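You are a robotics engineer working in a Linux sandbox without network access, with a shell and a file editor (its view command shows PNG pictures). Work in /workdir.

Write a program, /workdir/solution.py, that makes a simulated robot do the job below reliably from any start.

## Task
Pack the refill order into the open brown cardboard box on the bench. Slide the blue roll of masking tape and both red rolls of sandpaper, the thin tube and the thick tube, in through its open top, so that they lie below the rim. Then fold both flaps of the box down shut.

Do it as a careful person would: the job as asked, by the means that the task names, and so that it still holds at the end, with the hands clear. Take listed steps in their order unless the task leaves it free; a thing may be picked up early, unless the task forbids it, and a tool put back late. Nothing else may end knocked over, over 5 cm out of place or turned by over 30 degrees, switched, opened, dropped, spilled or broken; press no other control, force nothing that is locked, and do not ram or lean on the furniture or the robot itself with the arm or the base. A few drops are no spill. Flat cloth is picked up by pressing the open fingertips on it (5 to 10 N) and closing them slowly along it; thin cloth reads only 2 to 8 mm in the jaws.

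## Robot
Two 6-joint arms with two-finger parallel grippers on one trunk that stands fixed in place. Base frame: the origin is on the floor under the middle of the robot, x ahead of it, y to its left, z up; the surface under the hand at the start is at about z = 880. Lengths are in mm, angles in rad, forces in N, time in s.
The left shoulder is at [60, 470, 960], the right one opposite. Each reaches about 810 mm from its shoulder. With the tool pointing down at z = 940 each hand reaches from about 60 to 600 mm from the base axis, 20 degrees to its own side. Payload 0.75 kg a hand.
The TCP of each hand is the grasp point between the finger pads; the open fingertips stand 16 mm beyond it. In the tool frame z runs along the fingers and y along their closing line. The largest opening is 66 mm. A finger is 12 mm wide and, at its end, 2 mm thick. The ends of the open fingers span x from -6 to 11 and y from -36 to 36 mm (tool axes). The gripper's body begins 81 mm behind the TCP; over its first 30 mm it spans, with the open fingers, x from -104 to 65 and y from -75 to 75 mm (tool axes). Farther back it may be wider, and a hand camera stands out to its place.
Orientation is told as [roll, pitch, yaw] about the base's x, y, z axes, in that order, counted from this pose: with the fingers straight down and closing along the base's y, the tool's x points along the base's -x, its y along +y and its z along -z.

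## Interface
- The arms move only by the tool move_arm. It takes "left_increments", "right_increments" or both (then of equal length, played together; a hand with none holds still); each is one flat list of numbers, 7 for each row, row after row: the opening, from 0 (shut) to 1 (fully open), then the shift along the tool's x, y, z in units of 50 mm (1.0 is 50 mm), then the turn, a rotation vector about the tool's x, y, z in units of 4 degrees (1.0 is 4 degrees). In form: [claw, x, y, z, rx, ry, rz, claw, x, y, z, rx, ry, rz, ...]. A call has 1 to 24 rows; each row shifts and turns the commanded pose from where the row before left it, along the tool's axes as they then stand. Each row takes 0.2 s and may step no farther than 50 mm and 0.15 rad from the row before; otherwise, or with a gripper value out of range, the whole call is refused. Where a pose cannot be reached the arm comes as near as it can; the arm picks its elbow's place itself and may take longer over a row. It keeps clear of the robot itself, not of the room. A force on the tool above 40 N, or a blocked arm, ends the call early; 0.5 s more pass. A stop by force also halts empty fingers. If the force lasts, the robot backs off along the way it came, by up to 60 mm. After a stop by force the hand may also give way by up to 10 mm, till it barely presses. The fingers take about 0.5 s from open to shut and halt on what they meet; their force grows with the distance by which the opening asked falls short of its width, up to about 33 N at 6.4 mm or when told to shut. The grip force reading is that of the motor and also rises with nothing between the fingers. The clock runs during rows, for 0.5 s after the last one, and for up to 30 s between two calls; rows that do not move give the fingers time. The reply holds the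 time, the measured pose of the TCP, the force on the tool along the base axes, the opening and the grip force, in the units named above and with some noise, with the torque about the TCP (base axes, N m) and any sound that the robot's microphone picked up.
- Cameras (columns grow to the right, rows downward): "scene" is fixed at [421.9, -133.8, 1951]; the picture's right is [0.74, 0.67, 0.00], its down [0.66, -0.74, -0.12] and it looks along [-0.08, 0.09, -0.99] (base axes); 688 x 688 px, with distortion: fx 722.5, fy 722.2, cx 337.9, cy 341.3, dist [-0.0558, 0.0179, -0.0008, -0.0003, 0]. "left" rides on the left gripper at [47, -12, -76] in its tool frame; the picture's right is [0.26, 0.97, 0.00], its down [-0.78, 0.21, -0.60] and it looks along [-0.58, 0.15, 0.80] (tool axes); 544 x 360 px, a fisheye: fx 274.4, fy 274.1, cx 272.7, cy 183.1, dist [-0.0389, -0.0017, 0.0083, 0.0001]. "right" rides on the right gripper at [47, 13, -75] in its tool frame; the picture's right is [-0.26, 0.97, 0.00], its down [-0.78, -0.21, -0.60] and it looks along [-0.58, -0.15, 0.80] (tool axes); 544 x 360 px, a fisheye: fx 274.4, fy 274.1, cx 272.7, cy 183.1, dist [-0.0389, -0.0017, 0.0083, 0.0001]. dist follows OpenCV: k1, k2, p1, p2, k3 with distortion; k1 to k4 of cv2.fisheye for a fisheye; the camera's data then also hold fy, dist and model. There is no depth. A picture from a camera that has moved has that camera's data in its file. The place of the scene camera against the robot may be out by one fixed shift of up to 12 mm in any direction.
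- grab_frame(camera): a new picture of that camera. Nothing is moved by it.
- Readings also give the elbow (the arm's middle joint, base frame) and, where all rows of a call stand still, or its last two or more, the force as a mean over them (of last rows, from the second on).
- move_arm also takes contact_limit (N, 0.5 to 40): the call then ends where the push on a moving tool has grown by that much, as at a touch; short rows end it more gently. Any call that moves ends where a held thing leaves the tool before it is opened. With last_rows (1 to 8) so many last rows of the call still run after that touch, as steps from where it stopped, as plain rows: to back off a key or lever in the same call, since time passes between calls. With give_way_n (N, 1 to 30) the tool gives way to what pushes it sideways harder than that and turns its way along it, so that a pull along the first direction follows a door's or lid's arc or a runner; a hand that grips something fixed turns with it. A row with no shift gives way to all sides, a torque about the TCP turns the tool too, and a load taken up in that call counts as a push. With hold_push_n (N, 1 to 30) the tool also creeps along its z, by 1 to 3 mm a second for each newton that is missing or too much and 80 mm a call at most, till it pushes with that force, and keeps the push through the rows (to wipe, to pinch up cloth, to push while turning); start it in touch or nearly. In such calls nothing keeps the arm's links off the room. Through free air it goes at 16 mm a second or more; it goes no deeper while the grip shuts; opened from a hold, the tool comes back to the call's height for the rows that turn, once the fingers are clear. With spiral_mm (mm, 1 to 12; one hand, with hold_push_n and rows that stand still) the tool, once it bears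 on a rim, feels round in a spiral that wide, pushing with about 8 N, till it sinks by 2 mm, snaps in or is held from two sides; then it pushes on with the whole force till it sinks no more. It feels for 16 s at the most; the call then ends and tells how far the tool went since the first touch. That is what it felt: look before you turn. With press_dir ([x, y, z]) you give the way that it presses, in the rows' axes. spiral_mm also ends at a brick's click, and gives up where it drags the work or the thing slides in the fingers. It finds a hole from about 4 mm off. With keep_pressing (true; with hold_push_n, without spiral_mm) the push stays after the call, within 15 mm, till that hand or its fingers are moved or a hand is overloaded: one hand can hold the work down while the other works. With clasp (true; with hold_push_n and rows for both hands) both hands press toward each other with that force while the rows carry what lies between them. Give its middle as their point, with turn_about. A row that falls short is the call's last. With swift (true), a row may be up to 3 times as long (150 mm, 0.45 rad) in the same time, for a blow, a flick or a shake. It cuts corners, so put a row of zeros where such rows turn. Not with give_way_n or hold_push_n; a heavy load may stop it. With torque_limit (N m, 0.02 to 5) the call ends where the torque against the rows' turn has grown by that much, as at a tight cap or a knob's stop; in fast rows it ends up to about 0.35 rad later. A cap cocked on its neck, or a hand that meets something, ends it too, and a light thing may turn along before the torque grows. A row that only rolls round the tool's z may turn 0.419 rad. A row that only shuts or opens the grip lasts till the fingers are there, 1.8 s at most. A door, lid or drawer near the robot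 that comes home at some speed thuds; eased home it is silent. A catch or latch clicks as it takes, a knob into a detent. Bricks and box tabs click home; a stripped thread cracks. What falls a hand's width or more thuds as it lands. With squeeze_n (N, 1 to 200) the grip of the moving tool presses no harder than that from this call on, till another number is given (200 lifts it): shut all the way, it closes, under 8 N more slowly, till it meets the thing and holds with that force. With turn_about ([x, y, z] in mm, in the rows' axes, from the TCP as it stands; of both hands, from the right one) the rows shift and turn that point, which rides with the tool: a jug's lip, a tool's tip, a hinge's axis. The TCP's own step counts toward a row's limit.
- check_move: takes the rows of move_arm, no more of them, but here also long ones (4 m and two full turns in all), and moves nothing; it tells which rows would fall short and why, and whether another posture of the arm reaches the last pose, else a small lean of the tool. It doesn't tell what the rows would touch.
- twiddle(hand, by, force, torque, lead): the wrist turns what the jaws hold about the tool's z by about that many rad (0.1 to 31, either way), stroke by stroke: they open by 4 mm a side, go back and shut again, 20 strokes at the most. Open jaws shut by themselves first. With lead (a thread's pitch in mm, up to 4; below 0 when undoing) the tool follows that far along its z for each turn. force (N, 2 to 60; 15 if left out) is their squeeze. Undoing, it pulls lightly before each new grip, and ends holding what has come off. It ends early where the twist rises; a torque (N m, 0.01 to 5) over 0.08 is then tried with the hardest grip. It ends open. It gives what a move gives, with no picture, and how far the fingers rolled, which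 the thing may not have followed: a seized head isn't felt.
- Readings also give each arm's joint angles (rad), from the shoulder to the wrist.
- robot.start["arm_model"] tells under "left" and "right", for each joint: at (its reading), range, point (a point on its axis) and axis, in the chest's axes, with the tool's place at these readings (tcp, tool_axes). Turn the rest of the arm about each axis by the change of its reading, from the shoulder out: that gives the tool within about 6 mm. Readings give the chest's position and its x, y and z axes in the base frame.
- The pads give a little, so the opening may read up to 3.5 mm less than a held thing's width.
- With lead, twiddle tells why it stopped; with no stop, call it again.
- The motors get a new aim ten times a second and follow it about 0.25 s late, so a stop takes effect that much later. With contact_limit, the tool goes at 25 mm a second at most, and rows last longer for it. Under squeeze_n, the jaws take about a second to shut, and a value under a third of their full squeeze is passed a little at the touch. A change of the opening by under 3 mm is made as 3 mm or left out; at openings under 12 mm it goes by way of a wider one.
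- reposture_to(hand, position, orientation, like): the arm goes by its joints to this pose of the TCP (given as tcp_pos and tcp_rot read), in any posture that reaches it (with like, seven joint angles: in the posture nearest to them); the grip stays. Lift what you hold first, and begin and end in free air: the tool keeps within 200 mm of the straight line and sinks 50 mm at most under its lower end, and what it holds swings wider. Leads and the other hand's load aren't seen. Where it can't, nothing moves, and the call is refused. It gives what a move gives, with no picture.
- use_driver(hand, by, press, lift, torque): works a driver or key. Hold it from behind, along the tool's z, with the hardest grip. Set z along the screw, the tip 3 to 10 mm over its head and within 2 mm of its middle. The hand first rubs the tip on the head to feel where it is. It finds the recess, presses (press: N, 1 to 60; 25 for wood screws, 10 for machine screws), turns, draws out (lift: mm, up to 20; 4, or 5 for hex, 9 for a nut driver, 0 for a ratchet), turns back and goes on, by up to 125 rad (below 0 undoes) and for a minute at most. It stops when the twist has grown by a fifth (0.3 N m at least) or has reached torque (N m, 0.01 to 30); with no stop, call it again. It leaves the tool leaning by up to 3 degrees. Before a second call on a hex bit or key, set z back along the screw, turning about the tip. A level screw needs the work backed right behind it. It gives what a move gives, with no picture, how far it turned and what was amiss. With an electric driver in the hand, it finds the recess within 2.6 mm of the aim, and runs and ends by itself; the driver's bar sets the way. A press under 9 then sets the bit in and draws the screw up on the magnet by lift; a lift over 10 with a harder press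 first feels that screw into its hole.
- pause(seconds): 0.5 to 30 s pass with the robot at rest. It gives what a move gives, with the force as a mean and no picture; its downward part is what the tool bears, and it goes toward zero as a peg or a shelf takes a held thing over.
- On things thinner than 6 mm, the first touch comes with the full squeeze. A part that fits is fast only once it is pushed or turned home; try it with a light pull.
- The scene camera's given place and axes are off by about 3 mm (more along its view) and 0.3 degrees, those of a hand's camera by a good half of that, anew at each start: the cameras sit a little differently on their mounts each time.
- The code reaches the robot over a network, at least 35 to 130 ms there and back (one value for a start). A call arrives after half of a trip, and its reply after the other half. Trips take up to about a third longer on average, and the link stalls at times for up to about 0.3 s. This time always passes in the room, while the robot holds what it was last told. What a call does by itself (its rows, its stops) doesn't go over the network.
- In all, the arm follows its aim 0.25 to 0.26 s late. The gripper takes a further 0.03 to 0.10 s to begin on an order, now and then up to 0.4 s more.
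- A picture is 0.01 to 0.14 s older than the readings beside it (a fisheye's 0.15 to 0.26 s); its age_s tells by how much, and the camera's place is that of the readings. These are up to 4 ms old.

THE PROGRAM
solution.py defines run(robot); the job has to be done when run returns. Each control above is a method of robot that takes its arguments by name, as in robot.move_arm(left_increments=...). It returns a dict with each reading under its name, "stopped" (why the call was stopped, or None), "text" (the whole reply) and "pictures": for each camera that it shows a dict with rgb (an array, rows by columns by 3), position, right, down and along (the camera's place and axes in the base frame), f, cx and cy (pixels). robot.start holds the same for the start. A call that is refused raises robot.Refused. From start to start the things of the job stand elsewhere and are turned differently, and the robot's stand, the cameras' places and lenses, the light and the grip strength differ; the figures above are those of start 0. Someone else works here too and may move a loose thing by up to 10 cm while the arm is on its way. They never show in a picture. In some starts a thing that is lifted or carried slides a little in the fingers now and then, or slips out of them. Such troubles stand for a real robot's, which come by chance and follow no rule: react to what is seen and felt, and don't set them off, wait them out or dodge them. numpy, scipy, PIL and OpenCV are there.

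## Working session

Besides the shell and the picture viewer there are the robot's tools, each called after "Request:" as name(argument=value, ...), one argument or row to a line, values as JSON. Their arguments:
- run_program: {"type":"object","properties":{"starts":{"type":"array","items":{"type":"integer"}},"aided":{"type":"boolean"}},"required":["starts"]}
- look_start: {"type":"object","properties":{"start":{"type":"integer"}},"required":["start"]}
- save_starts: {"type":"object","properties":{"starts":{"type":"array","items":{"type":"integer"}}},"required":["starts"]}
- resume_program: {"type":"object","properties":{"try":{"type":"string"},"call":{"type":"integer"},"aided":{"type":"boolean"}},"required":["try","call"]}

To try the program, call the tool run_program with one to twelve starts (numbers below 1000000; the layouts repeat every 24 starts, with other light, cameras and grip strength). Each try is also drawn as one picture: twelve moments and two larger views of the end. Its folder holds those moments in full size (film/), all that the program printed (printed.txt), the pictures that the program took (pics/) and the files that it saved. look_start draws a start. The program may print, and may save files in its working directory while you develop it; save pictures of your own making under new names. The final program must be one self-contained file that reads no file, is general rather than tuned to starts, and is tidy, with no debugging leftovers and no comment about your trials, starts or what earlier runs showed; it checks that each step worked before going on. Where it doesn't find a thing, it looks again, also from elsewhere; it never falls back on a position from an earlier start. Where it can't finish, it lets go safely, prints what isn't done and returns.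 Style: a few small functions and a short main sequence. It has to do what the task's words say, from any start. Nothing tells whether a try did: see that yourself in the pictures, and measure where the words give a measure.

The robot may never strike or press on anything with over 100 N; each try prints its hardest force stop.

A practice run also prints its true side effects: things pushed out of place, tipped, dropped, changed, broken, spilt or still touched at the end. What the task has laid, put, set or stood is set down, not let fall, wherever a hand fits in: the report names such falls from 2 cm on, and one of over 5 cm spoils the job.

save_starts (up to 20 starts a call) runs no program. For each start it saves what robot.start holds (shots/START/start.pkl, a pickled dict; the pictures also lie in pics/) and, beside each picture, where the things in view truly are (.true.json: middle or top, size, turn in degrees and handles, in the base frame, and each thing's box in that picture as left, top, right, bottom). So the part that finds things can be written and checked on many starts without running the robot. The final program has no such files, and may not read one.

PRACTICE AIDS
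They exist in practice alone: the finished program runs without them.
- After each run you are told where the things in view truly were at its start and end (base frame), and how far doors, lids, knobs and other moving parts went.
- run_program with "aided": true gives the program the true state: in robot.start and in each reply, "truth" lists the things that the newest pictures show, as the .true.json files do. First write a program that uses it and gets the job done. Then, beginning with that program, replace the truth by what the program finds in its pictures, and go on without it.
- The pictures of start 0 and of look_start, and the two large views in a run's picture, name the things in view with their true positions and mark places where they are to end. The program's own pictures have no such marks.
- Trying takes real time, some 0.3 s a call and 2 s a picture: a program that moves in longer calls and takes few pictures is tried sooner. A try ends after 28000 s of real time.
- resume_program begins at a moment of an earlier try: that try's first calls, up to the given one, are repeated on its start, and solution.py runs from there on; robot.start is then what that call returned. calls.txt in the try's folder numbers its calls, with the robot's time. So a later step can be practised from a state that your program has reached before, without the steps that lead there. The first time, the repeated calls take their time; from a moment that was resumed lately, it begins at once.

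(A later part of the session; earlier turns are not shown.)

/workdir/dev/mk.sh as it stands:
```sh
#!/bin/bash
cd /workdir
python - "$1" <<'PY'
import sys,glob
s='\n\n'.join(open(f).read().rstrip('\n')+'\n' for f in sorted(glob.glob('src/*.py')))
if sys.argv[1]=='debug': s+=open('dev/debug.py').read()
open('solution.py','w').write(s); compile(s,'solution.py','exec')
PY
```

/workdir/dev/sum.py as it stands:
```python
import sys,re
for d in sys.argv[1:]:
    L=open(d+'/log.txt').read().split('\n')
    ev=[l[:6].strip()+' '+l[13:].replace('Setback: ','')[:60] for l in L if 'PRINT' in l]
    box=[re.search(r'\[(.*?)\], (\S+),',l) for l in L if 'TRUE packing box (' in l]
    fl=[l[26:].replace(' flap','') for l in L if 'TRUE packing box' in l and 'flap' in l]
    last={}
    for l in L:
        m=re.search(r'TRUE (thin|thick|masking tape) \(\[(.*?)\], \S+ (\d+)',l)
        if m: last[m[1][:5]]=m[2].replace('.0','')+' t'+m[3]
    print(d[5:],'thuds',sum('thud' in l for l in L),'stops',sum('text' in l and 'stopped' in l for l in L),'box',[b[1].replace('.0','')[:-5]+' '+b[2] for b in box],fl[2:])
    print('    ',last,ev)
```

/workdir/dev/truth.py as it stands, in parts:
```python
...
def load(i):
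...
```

```bash
cd /workdir; ls runs/021_start1000 runs/021_start1000/pics | head -30; ls runs/021_start1000/pics | grep scene.png | tr '\n' ' '; head -12 runs/021_start1000/calls.txt | cut -c1-200; grep -n -i "stop\|heard" runs/021_start1010/calls.txt | cut -c1-220 | head -20
```

```text
runs/021_start1000:
calls.txt
film
film.png
pics
printed.txt
solution.py

runs/021_start1000/pics:
000_left.json
000_left.png
000_right.json
000_right.png
000_scene.json
000_scene.png
006_scene.json
006_scene.png
010_left.json
010_left.png
014_left.json
014_left.png
021_right.json
021_right.png
026_right.json
026_right.png
036_left.json
036_left.png
040_left.json
040_left.png
052_left.json
000_scene.png 006_scene.png 053_scene.png 060_scene.png 105_scene.png 120_scene.png 161_scene.png 175_scene.png 197_scene.png 205_scene.png 227_scene.png 240_scene.png 1 0.8 s reposture_to
2 1.6 s reposture_to
3 7.1 s move_arm
4 10.9 s move_arm
5 11.1 s grab_frame
6 21.7 s move_arm
7 22.8 s pause
8 22.9 s grab_frame
9 28.9 s move_arm
10 30.0 s pause
11 30.1 s grab_frame
12 36.7 s move_arm
```

```bash
cd /workdir; cat > dev/check.py <<'E'
import sys,glob,json,cv2,numpy as np
tiles=[]
for d in sys.argv[1:]:
    f=sorted(glob.glob(d+'/pics/*_scene.png'))
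    J=json.load(open(f[0][:-3]+'json'))
    row=[]
    for p in (f[-5],f[-1]):
        im=cv2.imread(p); J=json.load(open(p[:-3]+'json'))
        R=np.array([J['right'],J['down'],J['along']]); q=R@(np.array([490,70,940])-J['position']); u=J['f']*q[0]/q[2]+J['cx']; v=J['f']*q[1]/q[2]+J['cy']
        t=cv2.resize(cv2.getRectSubPix(im,(340,340),(float(u),float(v))),(260,260),interpolation=cv2.INTER_AREA); row.append(t)
    t=np.hstack(row); cv2.putText(t,d.split('start')[-1],(4,18),0,0.6,(0,255,255),2); tiles.append(t)
while len(tiles)%3: tiles.append(np.zeros_like(tiles[0]))
cv2.imwrite('dev/z.png',np.vstack([np.hstack(tiles[i:i+3]) for i in range(0,len(tiles),3)]))
E
python dev/check.py runs/021_start*
```

```text
(no output)
```

View /workdir/dev/z.png

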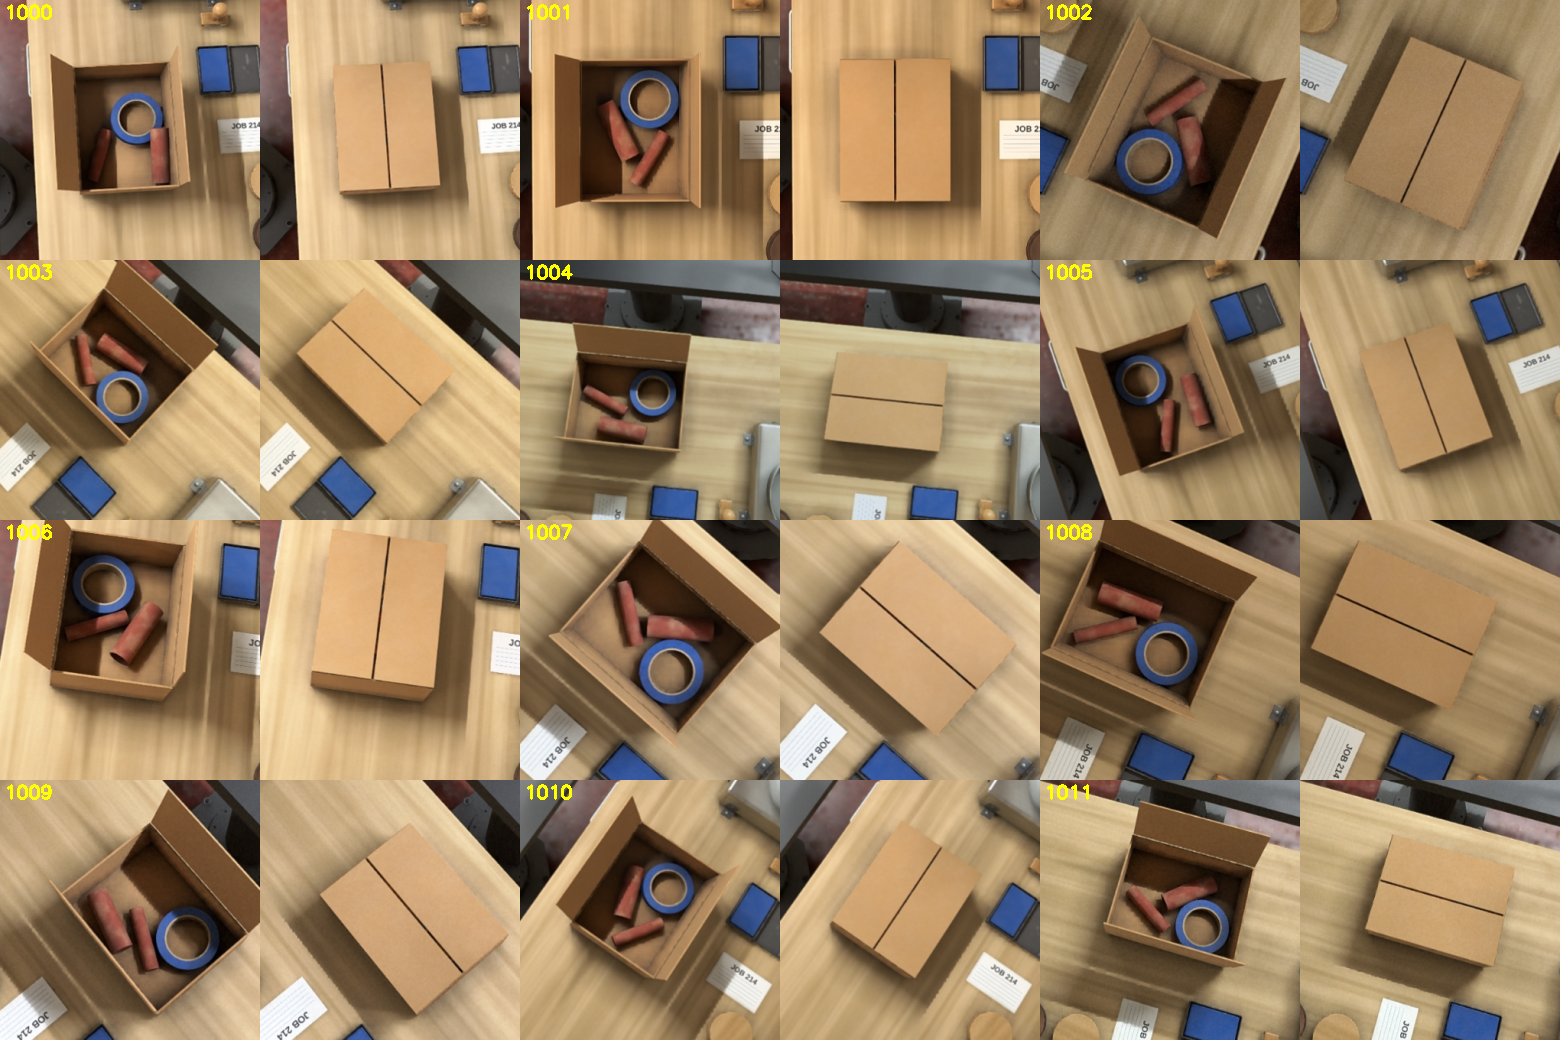

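```bash
cd /workdir; grep -n reposture runs/021_start1010/calls.txt | tr '\n' ';'; echo; ls runs/021_start1010/pics/*.png | xargs -n1 basename | tr '\n' ' '; echo; sed -n 36,62p runs/021_start1000/calls.txt | tr '\n' ';'; ls runs/021_start1000/film runs/021_start1010/film
```

```text
1:1 0.8 s reposture_to;2:2 1.6 s reposture_to;95:95 288.0 s reposture_to;106:106 304.1 s reposture_to;108:108 307.3 s reposture_to;110:110 310.4 s reposture_to;112:112 313.8 s reposture_to;114:114 316.9 s reposture_to;116:116 319.1 s reposture_to;119:119 324.2 s reposture_to;172:172 475.0 s reposture_to;
000_left.png 000_right.png 000_scene.png 009_scene.png 013_left.png 017_left.png 024_right.png 029_right.png 039_left.png 042_left.png 054_left.png 055_scene.png 069_scene.png 072_left.png 076_left.png 083_right.png 088_right.png 097_right.png 101_right.png 113_right.png 114_scene.png 147_scene.png 150_left.png 153_left.png 159_right.png 163_right.png 172_right.png 175_right.png 188_right.png 189_scene.png 205_scene.png 208_left.png 211_left.png 217_right.png 221_right.png 227_scene.png 235_scene.png 238_left.png 241_left.png 247_right.png 251_right.png 258_scene.png 271_scene.png 274_left.png 277_left.png 282_right.png 286_right.png 
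36 119.0 s move_arm;37 124.5 s move_arm;38 126.6 s move_arm;39 127.8 s pause;40 127.9 s grab_frame;41 131.7 s grab_frame;42 136.7 s move_arm;43 138.2 s move_arm;44 139.1 s reposture_to;45 144.6 s move_arm;46 145.8 s move_arm;47 145.9 s grab_frame;48 151.9 s move_arm;49 153.1 s pause;50 153.3 s grab_frame;51 158.4 s move_arm;52 159.6 s pause;53 159.7 s grab_frame;54 166.9 s move_arm;55 172.3 s move_arm;56 174.6 s move_arm;57 175.7 s pause;58 175.8 s grab_frame;59 182.8 s move_arm;60 183.9 s move_arm;61 185.1 s pause;62 185.2 s grab_frame;runs/021_start1000/film:
00_0s.png
01_29s.png
02_63s.png
03_124s.png
04_158s.png
05_196s.png
06_255s.png
07_310s.png
08_398s.png
09_498s.png
10_582s.png
11_664s.png

runs/021_start1010/film:
00_0s.png
01_27s.png
02_59s.png
03_129s.png
04_160s.png
05_212s.png
06_283s.png
07_340s.png
08_438s.png
09_559s.png
10_652s.png
11_736s.png
```

View /workdir/runs/021_start1010/film.png

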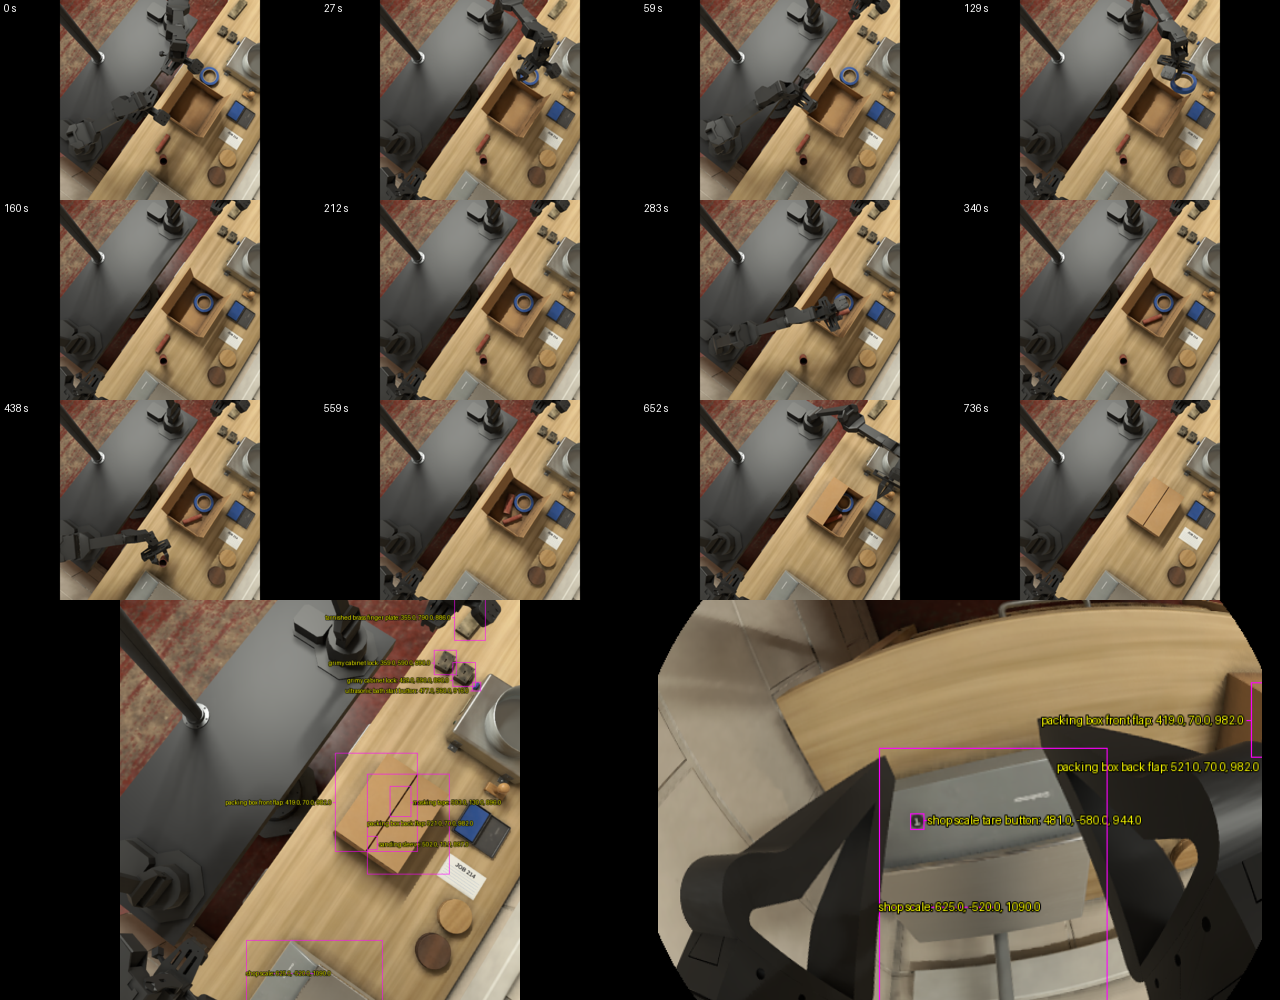

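View /workdir/runs/021_start1000/film.png

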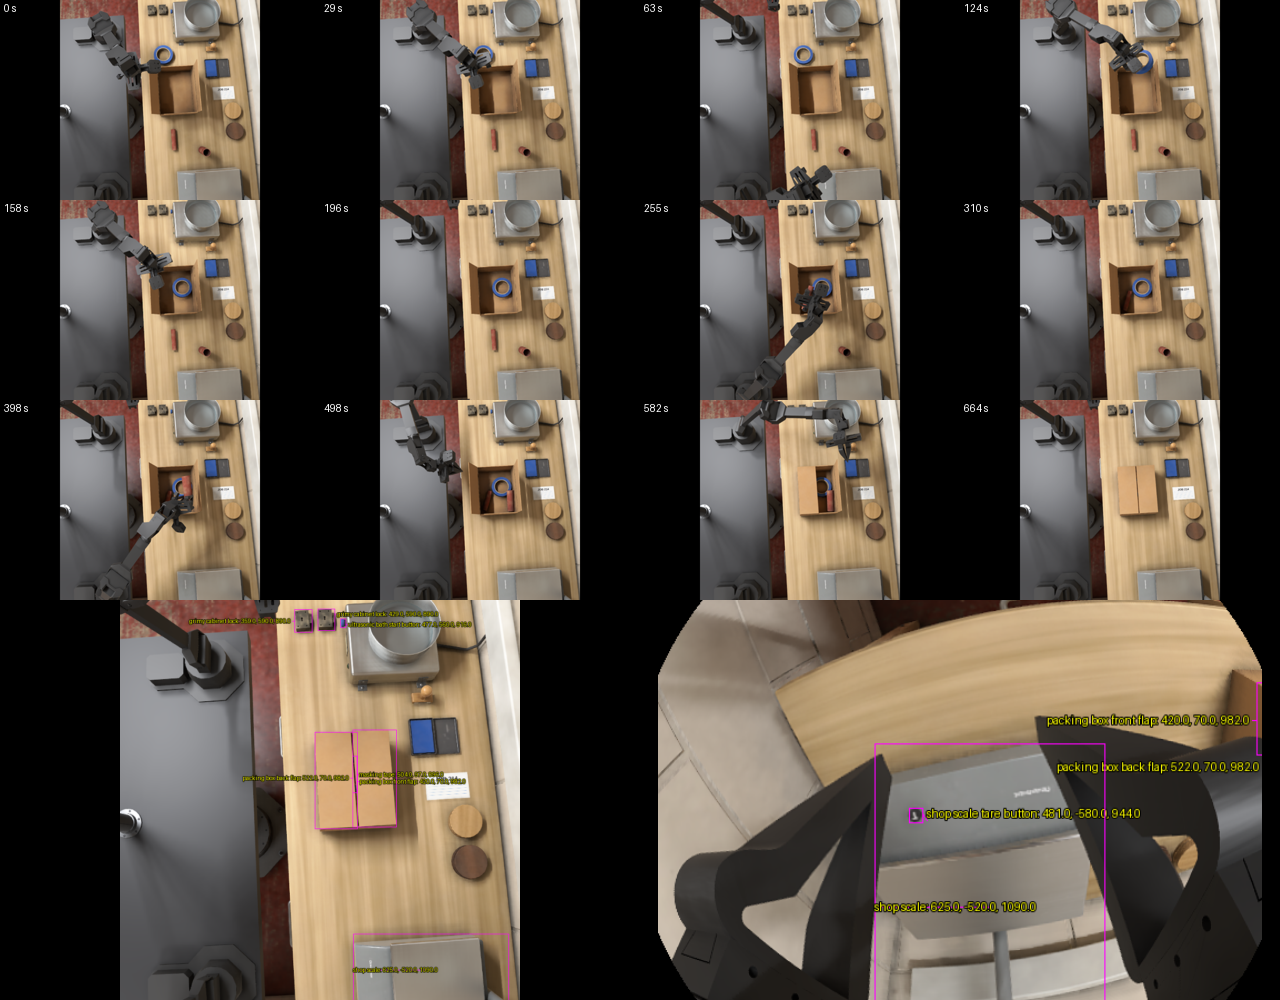

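```bash
cd /workdir; cp solution.py dev/final_v1.py; dev/mk.sh debug
```

```text
(no output)
```

Request:
run_program(
  starts=[1000,1010],
  aided=true,
)

```text
start 1000: the program ran to its end; ended at 814 s after 263 calls; force stops 1, the hardest at 40 N; side effects: none; picture: runs/022_start1000/film.png
truly, at the start (base frame, mm): sanding sleeve middle [440.0, -197.0, 893.0], turned 0.0 degrees; packing box inside top [470.0, 70.0, 884.0], turned -90.0 degrees; sanding sleeve middle [595.0, -266.0, 937.0], turned -14.0 degrees; masking tape middle [412.0, 297.0, 892.0], turned 42.0 degrees; packing box front flap middle [348.0, 70.0, 1028.0], turned to 115.0 degrees (shut 0.0, open 200.0); packing box back flap middle [569.0, 70.0, 1032.0], turned to 88.0 degrees (shut 0.0, open 200.0); shop scale tare button middle [481.0, -580.0, 944.0], slid to -0.0 (shut 0.0, open 2.0); packing box middle [470.0, 70.0, 930.0], turned -90.0 degrees; shop scale middle [625.0, -520.0, 1090.0], turned -90.0 degrees
truly, at the end (base frame, mm): sanding sleeve middle [498.0, 15.0, 897.0], turned -34.0 degrees; masking tape middle [498.0, 130.0, 896.0], turned 105.0 degrees; packing box front flap middle [417.0, 72.0, 982.0], turned to -0.0 degrees (shut 0.0, open 200.0); packing box back flap middle [519.0, 71.0, 982.0], turned to -0.0 degrees (shut 0.0, open 200.0); grimy cabinet lock middle [359.0, 590.0, 890.0], turned -88.0 degrees; shop scale tare button middle [481.0, -580.0, 944.0], slid to -0.0 (shut 0.0, open 2.0); ultrasonic bath start button middle [477.0, 560.0, 916.0], slid to -0.0 (shut 0.0, open 4.0); grimy cabinet lock middle [429.0, 590.0, 890.0], turned -90.0 degrees; shop scale middle [625.0, -520.0, 1090.0], turned -90.0 degrees
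truly, parts that move: packing box front flap turns from 0 (shut) to 200 (open) degrees: 115 at the start, -0 to 115 on the way, -0 at the end; packing box back flap turns from 0 (shut) to 200 (open) degrees: 88 at the start, -0 to 88 on the way, -0 at the end; shop scale tare button slides from 0 (shut) to 2 (open) mm: -0 at the start, -0 to -0 on the way, -0 at the end; ultrasonic bath start button slides from 0 (shut) to 4 (open) mm: -0 at the start, -0 to -0 on the way, -0 at the end; polisher mop turns from 0 (shut) to 360 (open) degrees: -0 at the start, -0 to -0 on the way, -0 at the end; foam drawer slides from 0 (shut) to 357 (open) mm: 0 at the start, 0 to 0 on the way, 0 at the end; paper drawer slides from 0 (shut) to 357 (open) mm: 0 at the start, 0 to 0 on the way, 0 at the end
Setback: the thin sandpaper tube slipped out of the fingers.
Done: everything is in the box and both flaps are shut.

start 1010: the program ran to its end; ended at 729 s after 249 calls; force stops 6, the hardest at 40 N; side effects: none; picture: runs/022_start1010/film.png
truly, at the start (base frame, mm): sanding sleeve middle [440.0, -197.0, 893.0], turned 0.0 degrees; packing box inside top [470.0, 70.0, 884.0], turned -90.0 degrees; sanding sleeve middle [488.0, -264.0, 937.0], turned 96.0 degrees; masking tape middle [445.0, 286.0, 892.0], turned 68.0 degrees; packing box front flap middle [348.0, 70.0, 1028.0], turned to 115.0 degrees (shut 0.0, open 200.0); packing box back flap middle [569.0, 70.0, 1032.0], turned to 88.0 degrees (shut 0.0, open 200.0); packing box middle [470.0, 70.0, 930.0], turned -90.0 degrees
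truly, at the end (base frame, mm): sanding sleeve middle [508.0, 14.0, 897.0], turned 147.0 degrees; masking tape middle [503.0, 126.0, 896.0], turned 152.0 degrees; packing box front flap middle [419.0, 70.0, 982.0], turned to -0.0 degrees (shut 0.0, open 200.0); packing box back flap middle [521.0, 70.0, 982.0], turned to -0.0 degrees (shut 0.0, open 200.0); grimy cabinet lock middle [359.0, 590.0, 890.0], turned -88.0 degrees; shop scale tare button middle [481.0, -580.0, 944.0], slid to -0.0 (shut 0.0, open 2.0); ultrasonic bath start button middle [477.0, 560.0, 916.0], slid to -0.0 (shut 0.0, open 4.0); grimy cabinet lock middle [429.0, 590.0, 890.0], turned -90.0 degrees; shop scale middle [625.0, -520.0, 1090.0], turned -90.0 degrees; tarnished brass finger plate middle [355.0, 790.0, 886.0], turned -94.0 degrees
truly, parts that move: packing box front flap turns from 0 (shut) to 200 (open) degrees: 115 at the start, -0 to 115 on the way, -0 at the end; packing box back flap turns from 0 (shut) to 200 (open) degrees: 88 at the start, -0 to 88 on the way, -0 at the end; ultrasonic bath start button slides from 0 (shut) to 4 (open) mm: -0 at the start, -0 to -0 on the way, -0 at the end; polisher mop turns from 0 (shut) to 360 (open) degrees: -0 at the start, -0 to -0 on the way, -0 at the end; foam drawer slides from 0 (shut) to 357 (open) mm: 0 at the start, 0 to 0 on the way, 0 at the end; shop scale tare button slides from 0 (shut) to 2 (open) mm: -0 at the start, -0 to -0 on the way, -0 at the end; paper drawer slides from 0 (shut) to 357 (open) mm: 0 at the start, 0 to 0 on the way, 0 at the end
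Done: everything is in the box and both flaps are shut.
```

```bash
cd /workdir; grep -n -B3 -A2 "stopped" runs/022_start1010/log.txt | cut -c1-215 | head -60; echo ------; grep -n -B9 -A6 "stopped" runs/022_start1000/log.txt | cut -c1-215 | head -60; python dev/sum.py runs/022*
```

```text
92- 282.0   TRUE thin ([489.0, 6.0, 1115.0], 138.0, 73)
93- 282.0   box pic 18 [470.4  79.7 880. ] 0.3 [115.   87.5] 0.63 1.2s
94- 282.0 == set_down right 
95: 287.8   text move_arm stopped in row 4 (right hand): the force on the tool passed its limit at 40 N (the readings are from after the
96- 294.9   go r [ 513.   28. 1065.] err [ 3.2 -3.4 -9.6] dq [-0.3  0.6  0.2 -0.3  0.5 -0.1] lag [-0.   0.6  0.4 -0.   0.3  0. ] F [-22.1, -27.3, -13.6] gap 24.5 el 0.38
97- 296.7   go r [ 513.   32. 1033.] err [-0.8 -4.  -0.9] dq [-0.1 -1.2  2.3 -0.3 -0.6  0.1] lag [-0.1 -0.6  2.6 -0.1 -0.9  0.2] F [-18.0, -24.9, -7.9] gap 24.5 el 0.42
--
100- 301.6   go r [517.  39. 926.] err [1.1 1.  3.9] dq [-0.1  0.2 -0.8  0.1  0.2 -0.5] lag [-0.1  0.6 -0.3  0.3 -0.  -0.4] F [3.3, 7.1, 6.7] gap 24.5 el 0.36
101- 302.9   go r [515.  36. 911.] err [-0.4 -2.  -0.9] dq [-0.1 -0.2  0.6 -0.   0.2 -0.5] lag [-0.1  0.4  0.3  0.2 -0.  -0.4] F [0.1, 1.1, 4.8] gap 24.5 el 0.39
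102- 305.1   grip r 38.0 38.3 0.0
103: 308.0   text move_arm stopped in row 12 (right hand): the force on the tool passed its limit at 40 N (the readings are from after th
104- 311.3   go r [ 512.   32. 1052.] err [-0.6  1.7 -4.9] dq [ 0.1  0.7 -0.6  0.2  0.5 -0.1] lag [-0.1  3.5  0.3 -0.   0.6 -0. ] F [-1.0, -2.2, -10.1] gap 38.3 el 0.38
105- 311.3 == survey
--
151- 445.8   go r [440.  35. 921.] err [2.  0.6 7.6] dq [-0.1 -0.2 -0.8  0.   0.3 -0.3] lag [ 0.   1.3 -1.5 -0.4  0.5  0.2] F [5.3, 3.6, 5.9] gap 37.6 el 0.36
152- 446.7   go r [437.  32. 910.] err [-0.5 -2.  -2.7] dq [-0.1 -0.3  1.1  0.  -0.4 -0.3] lag [ 0.   1.  -0.3 -0.4 -0.1  0.2] F [10.3, 8.1, 5.4] gap 37.6 el 0.39
153- 449.1   grip r 52.0 51.7 0.2
154: 450.8   text move_arm stopped in row 6 (right hand): the force on the tool passed its limit at 40 N (the readings are from after the
155: 453.9   text move_arm stopped in row 9 (right hand): the force on the tool passed its limit at 40 N (the readings are from after the
156- 457.8   go r [ 435.   29. 1041.] err [ 0.9 -0.6 -6.8] dq [-0.1  0.3  0.5  0.  -0.1  0.3] lag [ 0.   3.  -0.  -0.3  0.5  0.3] F [16.2, 15.8, 2.9] gap 51.7 el 0.39
157- 457.8 == survey
158: 459.3   text move_arm stopped in row 5 (right hand): the force on the tool passed its limit at 40 N (the readings are from after the
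159- 473.8   go r [ 289. -466. 1157.] err [-4.5  0.7  4. ] dq [-0.2 -1.8  0.7  0.4 -0.9 -0. ] lag [ 0.1  1.2  0.   0.3 -0.4  0. ] F [12.0, 1.2, 9.8] gap 51.7 el 1.46
160- 473.8   TRUE thick ([441.0, 31.0, 904.0], 4.0, 90)
--
215- 660.1   go l [502. 169. 996.] err [ 0.2  0.3 -0.2] dq [ 0.2  0.2 -0.3 -0.4  0.2  0.2] lag [ 0.2  0.6  0.4 -0.2  0.1  0.1] F [-27.0, 19.7, -9.4] gap 0.0 el 0.44
216- 661.6   go l [502. 169. 996.] err [ 0.2 -0.   2.2] dq [-0.   0.2 -0.7  0.2  0.5  0.5] lag [ 0.2  0.7 -0.3  0.   0.6  0.2] F [-26.7, 21.0, -8.9] gap 0.0 el 0.40
217- 663.4   go l [502. 169. 995.] err [-0.1  0.2  4.8] dq [ 0.1 -1.2  1.4 -0.4 -1.2  0.6] lag [ 0.3 -0.5  1.1  0.1 -0.6  0.2] F [-5.0, 6.7, 6.8] gap 0.0 el 0.40
218: 665.2   text move_arm stopped in row 7 (left hand): the force on the tool passed its limit at 40 N (the readings are from after the 
219- 668.5   go l [ 495.  169. 1052.] err [ 0.1 -3.6 -8.6] dq [-0.3  1.5 -1.2  0.   0.8 -0.1] lag [ 0.   3.  -0.1  0.1  0.2  0.1] F [29.5, -21.5, 12.5] gap 0.0 el 0.38
220- 668.5 == survey
------
74- 239.1   go r [ 447. -230. 1000.] err [ 0.3 -0.7  1.6] dq [-0.1 -0.3  0.2  0.1 -0.1  0.1] lag [-0.1  0.2  0.6 -0.2 -0.  -0.1] F [-9.5, -4.8, -0.3] gap 55.9 el 1.40
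75- 240.2   refit pic 15 thin  [ 448.1 -197.5  890.9] axis [  0. 100.   0.] by [ 0.7 -4.7 -2.1] [0.  0.  0.5] matched 0.72 of 0.74 OK
76- 242.5   go r [ 447. -208.  961.] err [-1.2  0.1  0. ] dq [ 0.2  0.1 -0.4 -0.6  0.7  0.8] lag [ 0.1  0.3 -0.6 -0.8  0.7  0.7] F [2.0, -0.3, 6.0] gap 55.9 el 1.46
77- 243.6   refit pic 16 thin  [ 448.  -195.9  890.3] axis [  0. 100.   0.] by [-0.2  1.7 -0.6] [0.  0.  0.1] matched 0.69 of 0.72 OK
78- 246.2   go r [ 449. -182.  913.] err [-0.2 -0.3  0.7] dq [-0.1 -0.2  0.4  0.2 -0.4 -0.1] lag [ 0.   0.1 -0.2 -0.7  0.3  0.5] F [3.4, 0.8, 5.7] gap 55.9 el 1.50
79- 247.2   go r [ 449. -181.  905.] err [ 0.7  0.5 -0. ] dq [-0.1 -0.   0.2  0.3 -0.5 -0.6] lag [ 0.   0.1  0.8 -0.5  0.1  0. ] F [-12.3, -5.6, 0.4] gap 55.9 el 1.49
80- 248.3   go r [ 448. -180.  900.] err [ 0.2  1.9 -0.4] dq [-0.1  0.2 -0.   0.7 -0.1 -0.7] lag [ 0.   0.3  0.6 -0.1 -0.2 -0.1] F [-9.8, -6.0, 1.3] gap 55.9 el 1.49
81- 249.3   go r [ 449. -182.  898.] err [ 0.7 -0.2  0.5] dq [-0.1 -0.  -0.2 -0.2 -0.  -0.7] lag [ 0.   0.3  0.5  0.1 -0.1 -0.1] F [-7.7, -4.2, 0.4] gap 55.9 el 1.49
82- 252.3   grip r 0 24.4 13.1
83: 255.5   text move_arm stopped in row 7 (right hand): the held thing left the tool; the commanded pose is now the measured one
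84- 256.4 PRINT Setback: the thin sandpaper tube slipped out of the fingers.
85- 256.4 == survey
86- 264.2   go r [ 298. -470. 1155.] err [0.1 0.1 1. ] dq [-0.  -0.1 -0.1  0.  -0.1  0. ] lag [ 0.2  1.1  0.7  0.2 -0.3 -0.3] F [3.9, 1.4, -4.6] gap 0.0 el 1.45
87- 264.2   TRUE thin ([446.0, -187.0, 893.0], 2.0, 90)
88- 264.2   box pic 17 [478.1  72.8 880. ] 0.2 [115.   87.5] 0.63 1.1s
89- 270.5   go l [ 412.  158. 1166.] err [-0.2 -2.3 -3.2] dq [-0.3  1.  -1.1 -0.1  1.  -0.5] lag [ 0.   0.6 -0.   0.1  1.1 -0. ] F [-17.2, 13.0, -15.3] gap 30.4 el 0.62
--
122- 374.5   box pic 25 [478.3  72.3 880. ] 0.3 [115.   87.5] 0.61 0.8s
123- 374.5 == set_down right 
124- 383.9   go r [ 506.   22. 1073.] err [-0.6  0.8  2.1] dq [-0.  -0.1 -0.2  0.2  0.   0.2] lag [-0.1  0.1  0.5  0.1  0.  -0. ] F [1.3, 0.2, 6.4] gap 24.4 el 0.37
125- 385.6   go r [ 509.   26. 1033.] err [-1.4  0.8  2.2] dq [ 0.1 -0.5  0.5  0.3 -0.4  0.2] lag [ 0.  -0.4  1.2  0.2 -0.4 -0. ] F [2.9, 3.2, 6.3] gap 24.4 el 0.38
126- 387.6   go r [511.  28. 981.] err [-1.8  0.  -3.4] dq [-0.  -0.6  1.6  0.3 -0.9  0.1] lag [-0.1 -1.   2.4  0.2 -0.9 -0.2] F [2.8, 3.6, 5.7] gap 24.4 el 0.40
127- 389.4   go r [512.  30. 935.] err [-0.5  1.3 -9.4] dq [-0.   1.  -0.3  0.3 -0.1 -0.1] lag [-0.1 -0.   1.2  0.2 -0.  -0.3] F [-15.8, -18.7, -2.0] gap 24.4 el 0.37
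128- 390.7   go r [512.  30. 923.] err [0.1 2.4 1.6] dq [-0.  -0.1  0.2  0.3 -0.7 -0.1] lag [-0.1 -0.5  1.6  0.2 -0.6 -0.3] F [3.4, 4.2, 5.9] gap 24.4 el 0.37
129- 392.0   go r [512.  29. 906.] err [ 0.2  1.9 -5.1] dq [-0.   0.8 -0.6  0.3 -0.1 -0.1] lag [-0.1  0.4  0.8  0.2 -0.2 -0.3] F [-16.6, -21.3, -1.5] gap 24.4 el 0.36
130- 394.2   grip r 38.0 37.2 0.1
131: 395.9   text move_arm stopped in row 6 (right hand): the force on the tool passed its limit at 40 N (the readings are from after the
132- 401.2   go r [ 510.   27. 1042.] err [ -1.5   2.7 -11.2] dq [ 0.1  1.6 -1.5  0.7  1.3 -0.3] lag [-0.1  3.8 -1.   0.5  1.2 -0.4] F [4.8, 5.8, -3.6] gap 37.4 el 0.33
133- 401.2 == survey
134- 416.9   go r [ 293. -467. 1160.] err [-5.9  1.6  7.1] dq [ 0.1 -1.6 -0.2  0.3  0.3  0. ] lag [ 0.2  1.3 -0.4 -0.1  0.1 -0. ] F [11.6, -0.4, 10.0] gap 37.4 el 1.45
135- 416.9   TRUE thin ([498.0, 15.0, 897.0], -34.0, 90)
136- 416.9   TRUE masking tape ([498.0, 130.0, 896.0], 105.0, 0)
137- 416.9   box pic 26 [476.6  74.1 880. ] -0.0 [115.   87.5] 0.65 1.0s
022_start1000 thuds 2 stops 2 box ['470, 70 -90.0', '468, 71 -90.0'] ['front -0.0', 'back -0.0']
     {'thin': '498, 15, 897 t90', 'thick': '431, 75, 904 t90', 'maski': '498, 130, 896 t0'} ['256.4 the thin sandpaper tube slipped out of the fingers.', '814.1 Done: everything is in the box and both flaps are shut.']
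022_start1010 thuds 0 stops 6 box ['470, 70 -90.0'] ['front -0.0', 'back -0.0']
     {'thin': '508, 14, 897 t90', 'thick': '441, 31, 904 t90', 'maski': '503, 126, 896 t0'} ['728.8 Done: everything is in the box and both flaps are shut.']
```

```bash
cd /workdir; dev/mk.sh final; cmp solution.py dev/final_v1.py && echo same
```

```text
same
```

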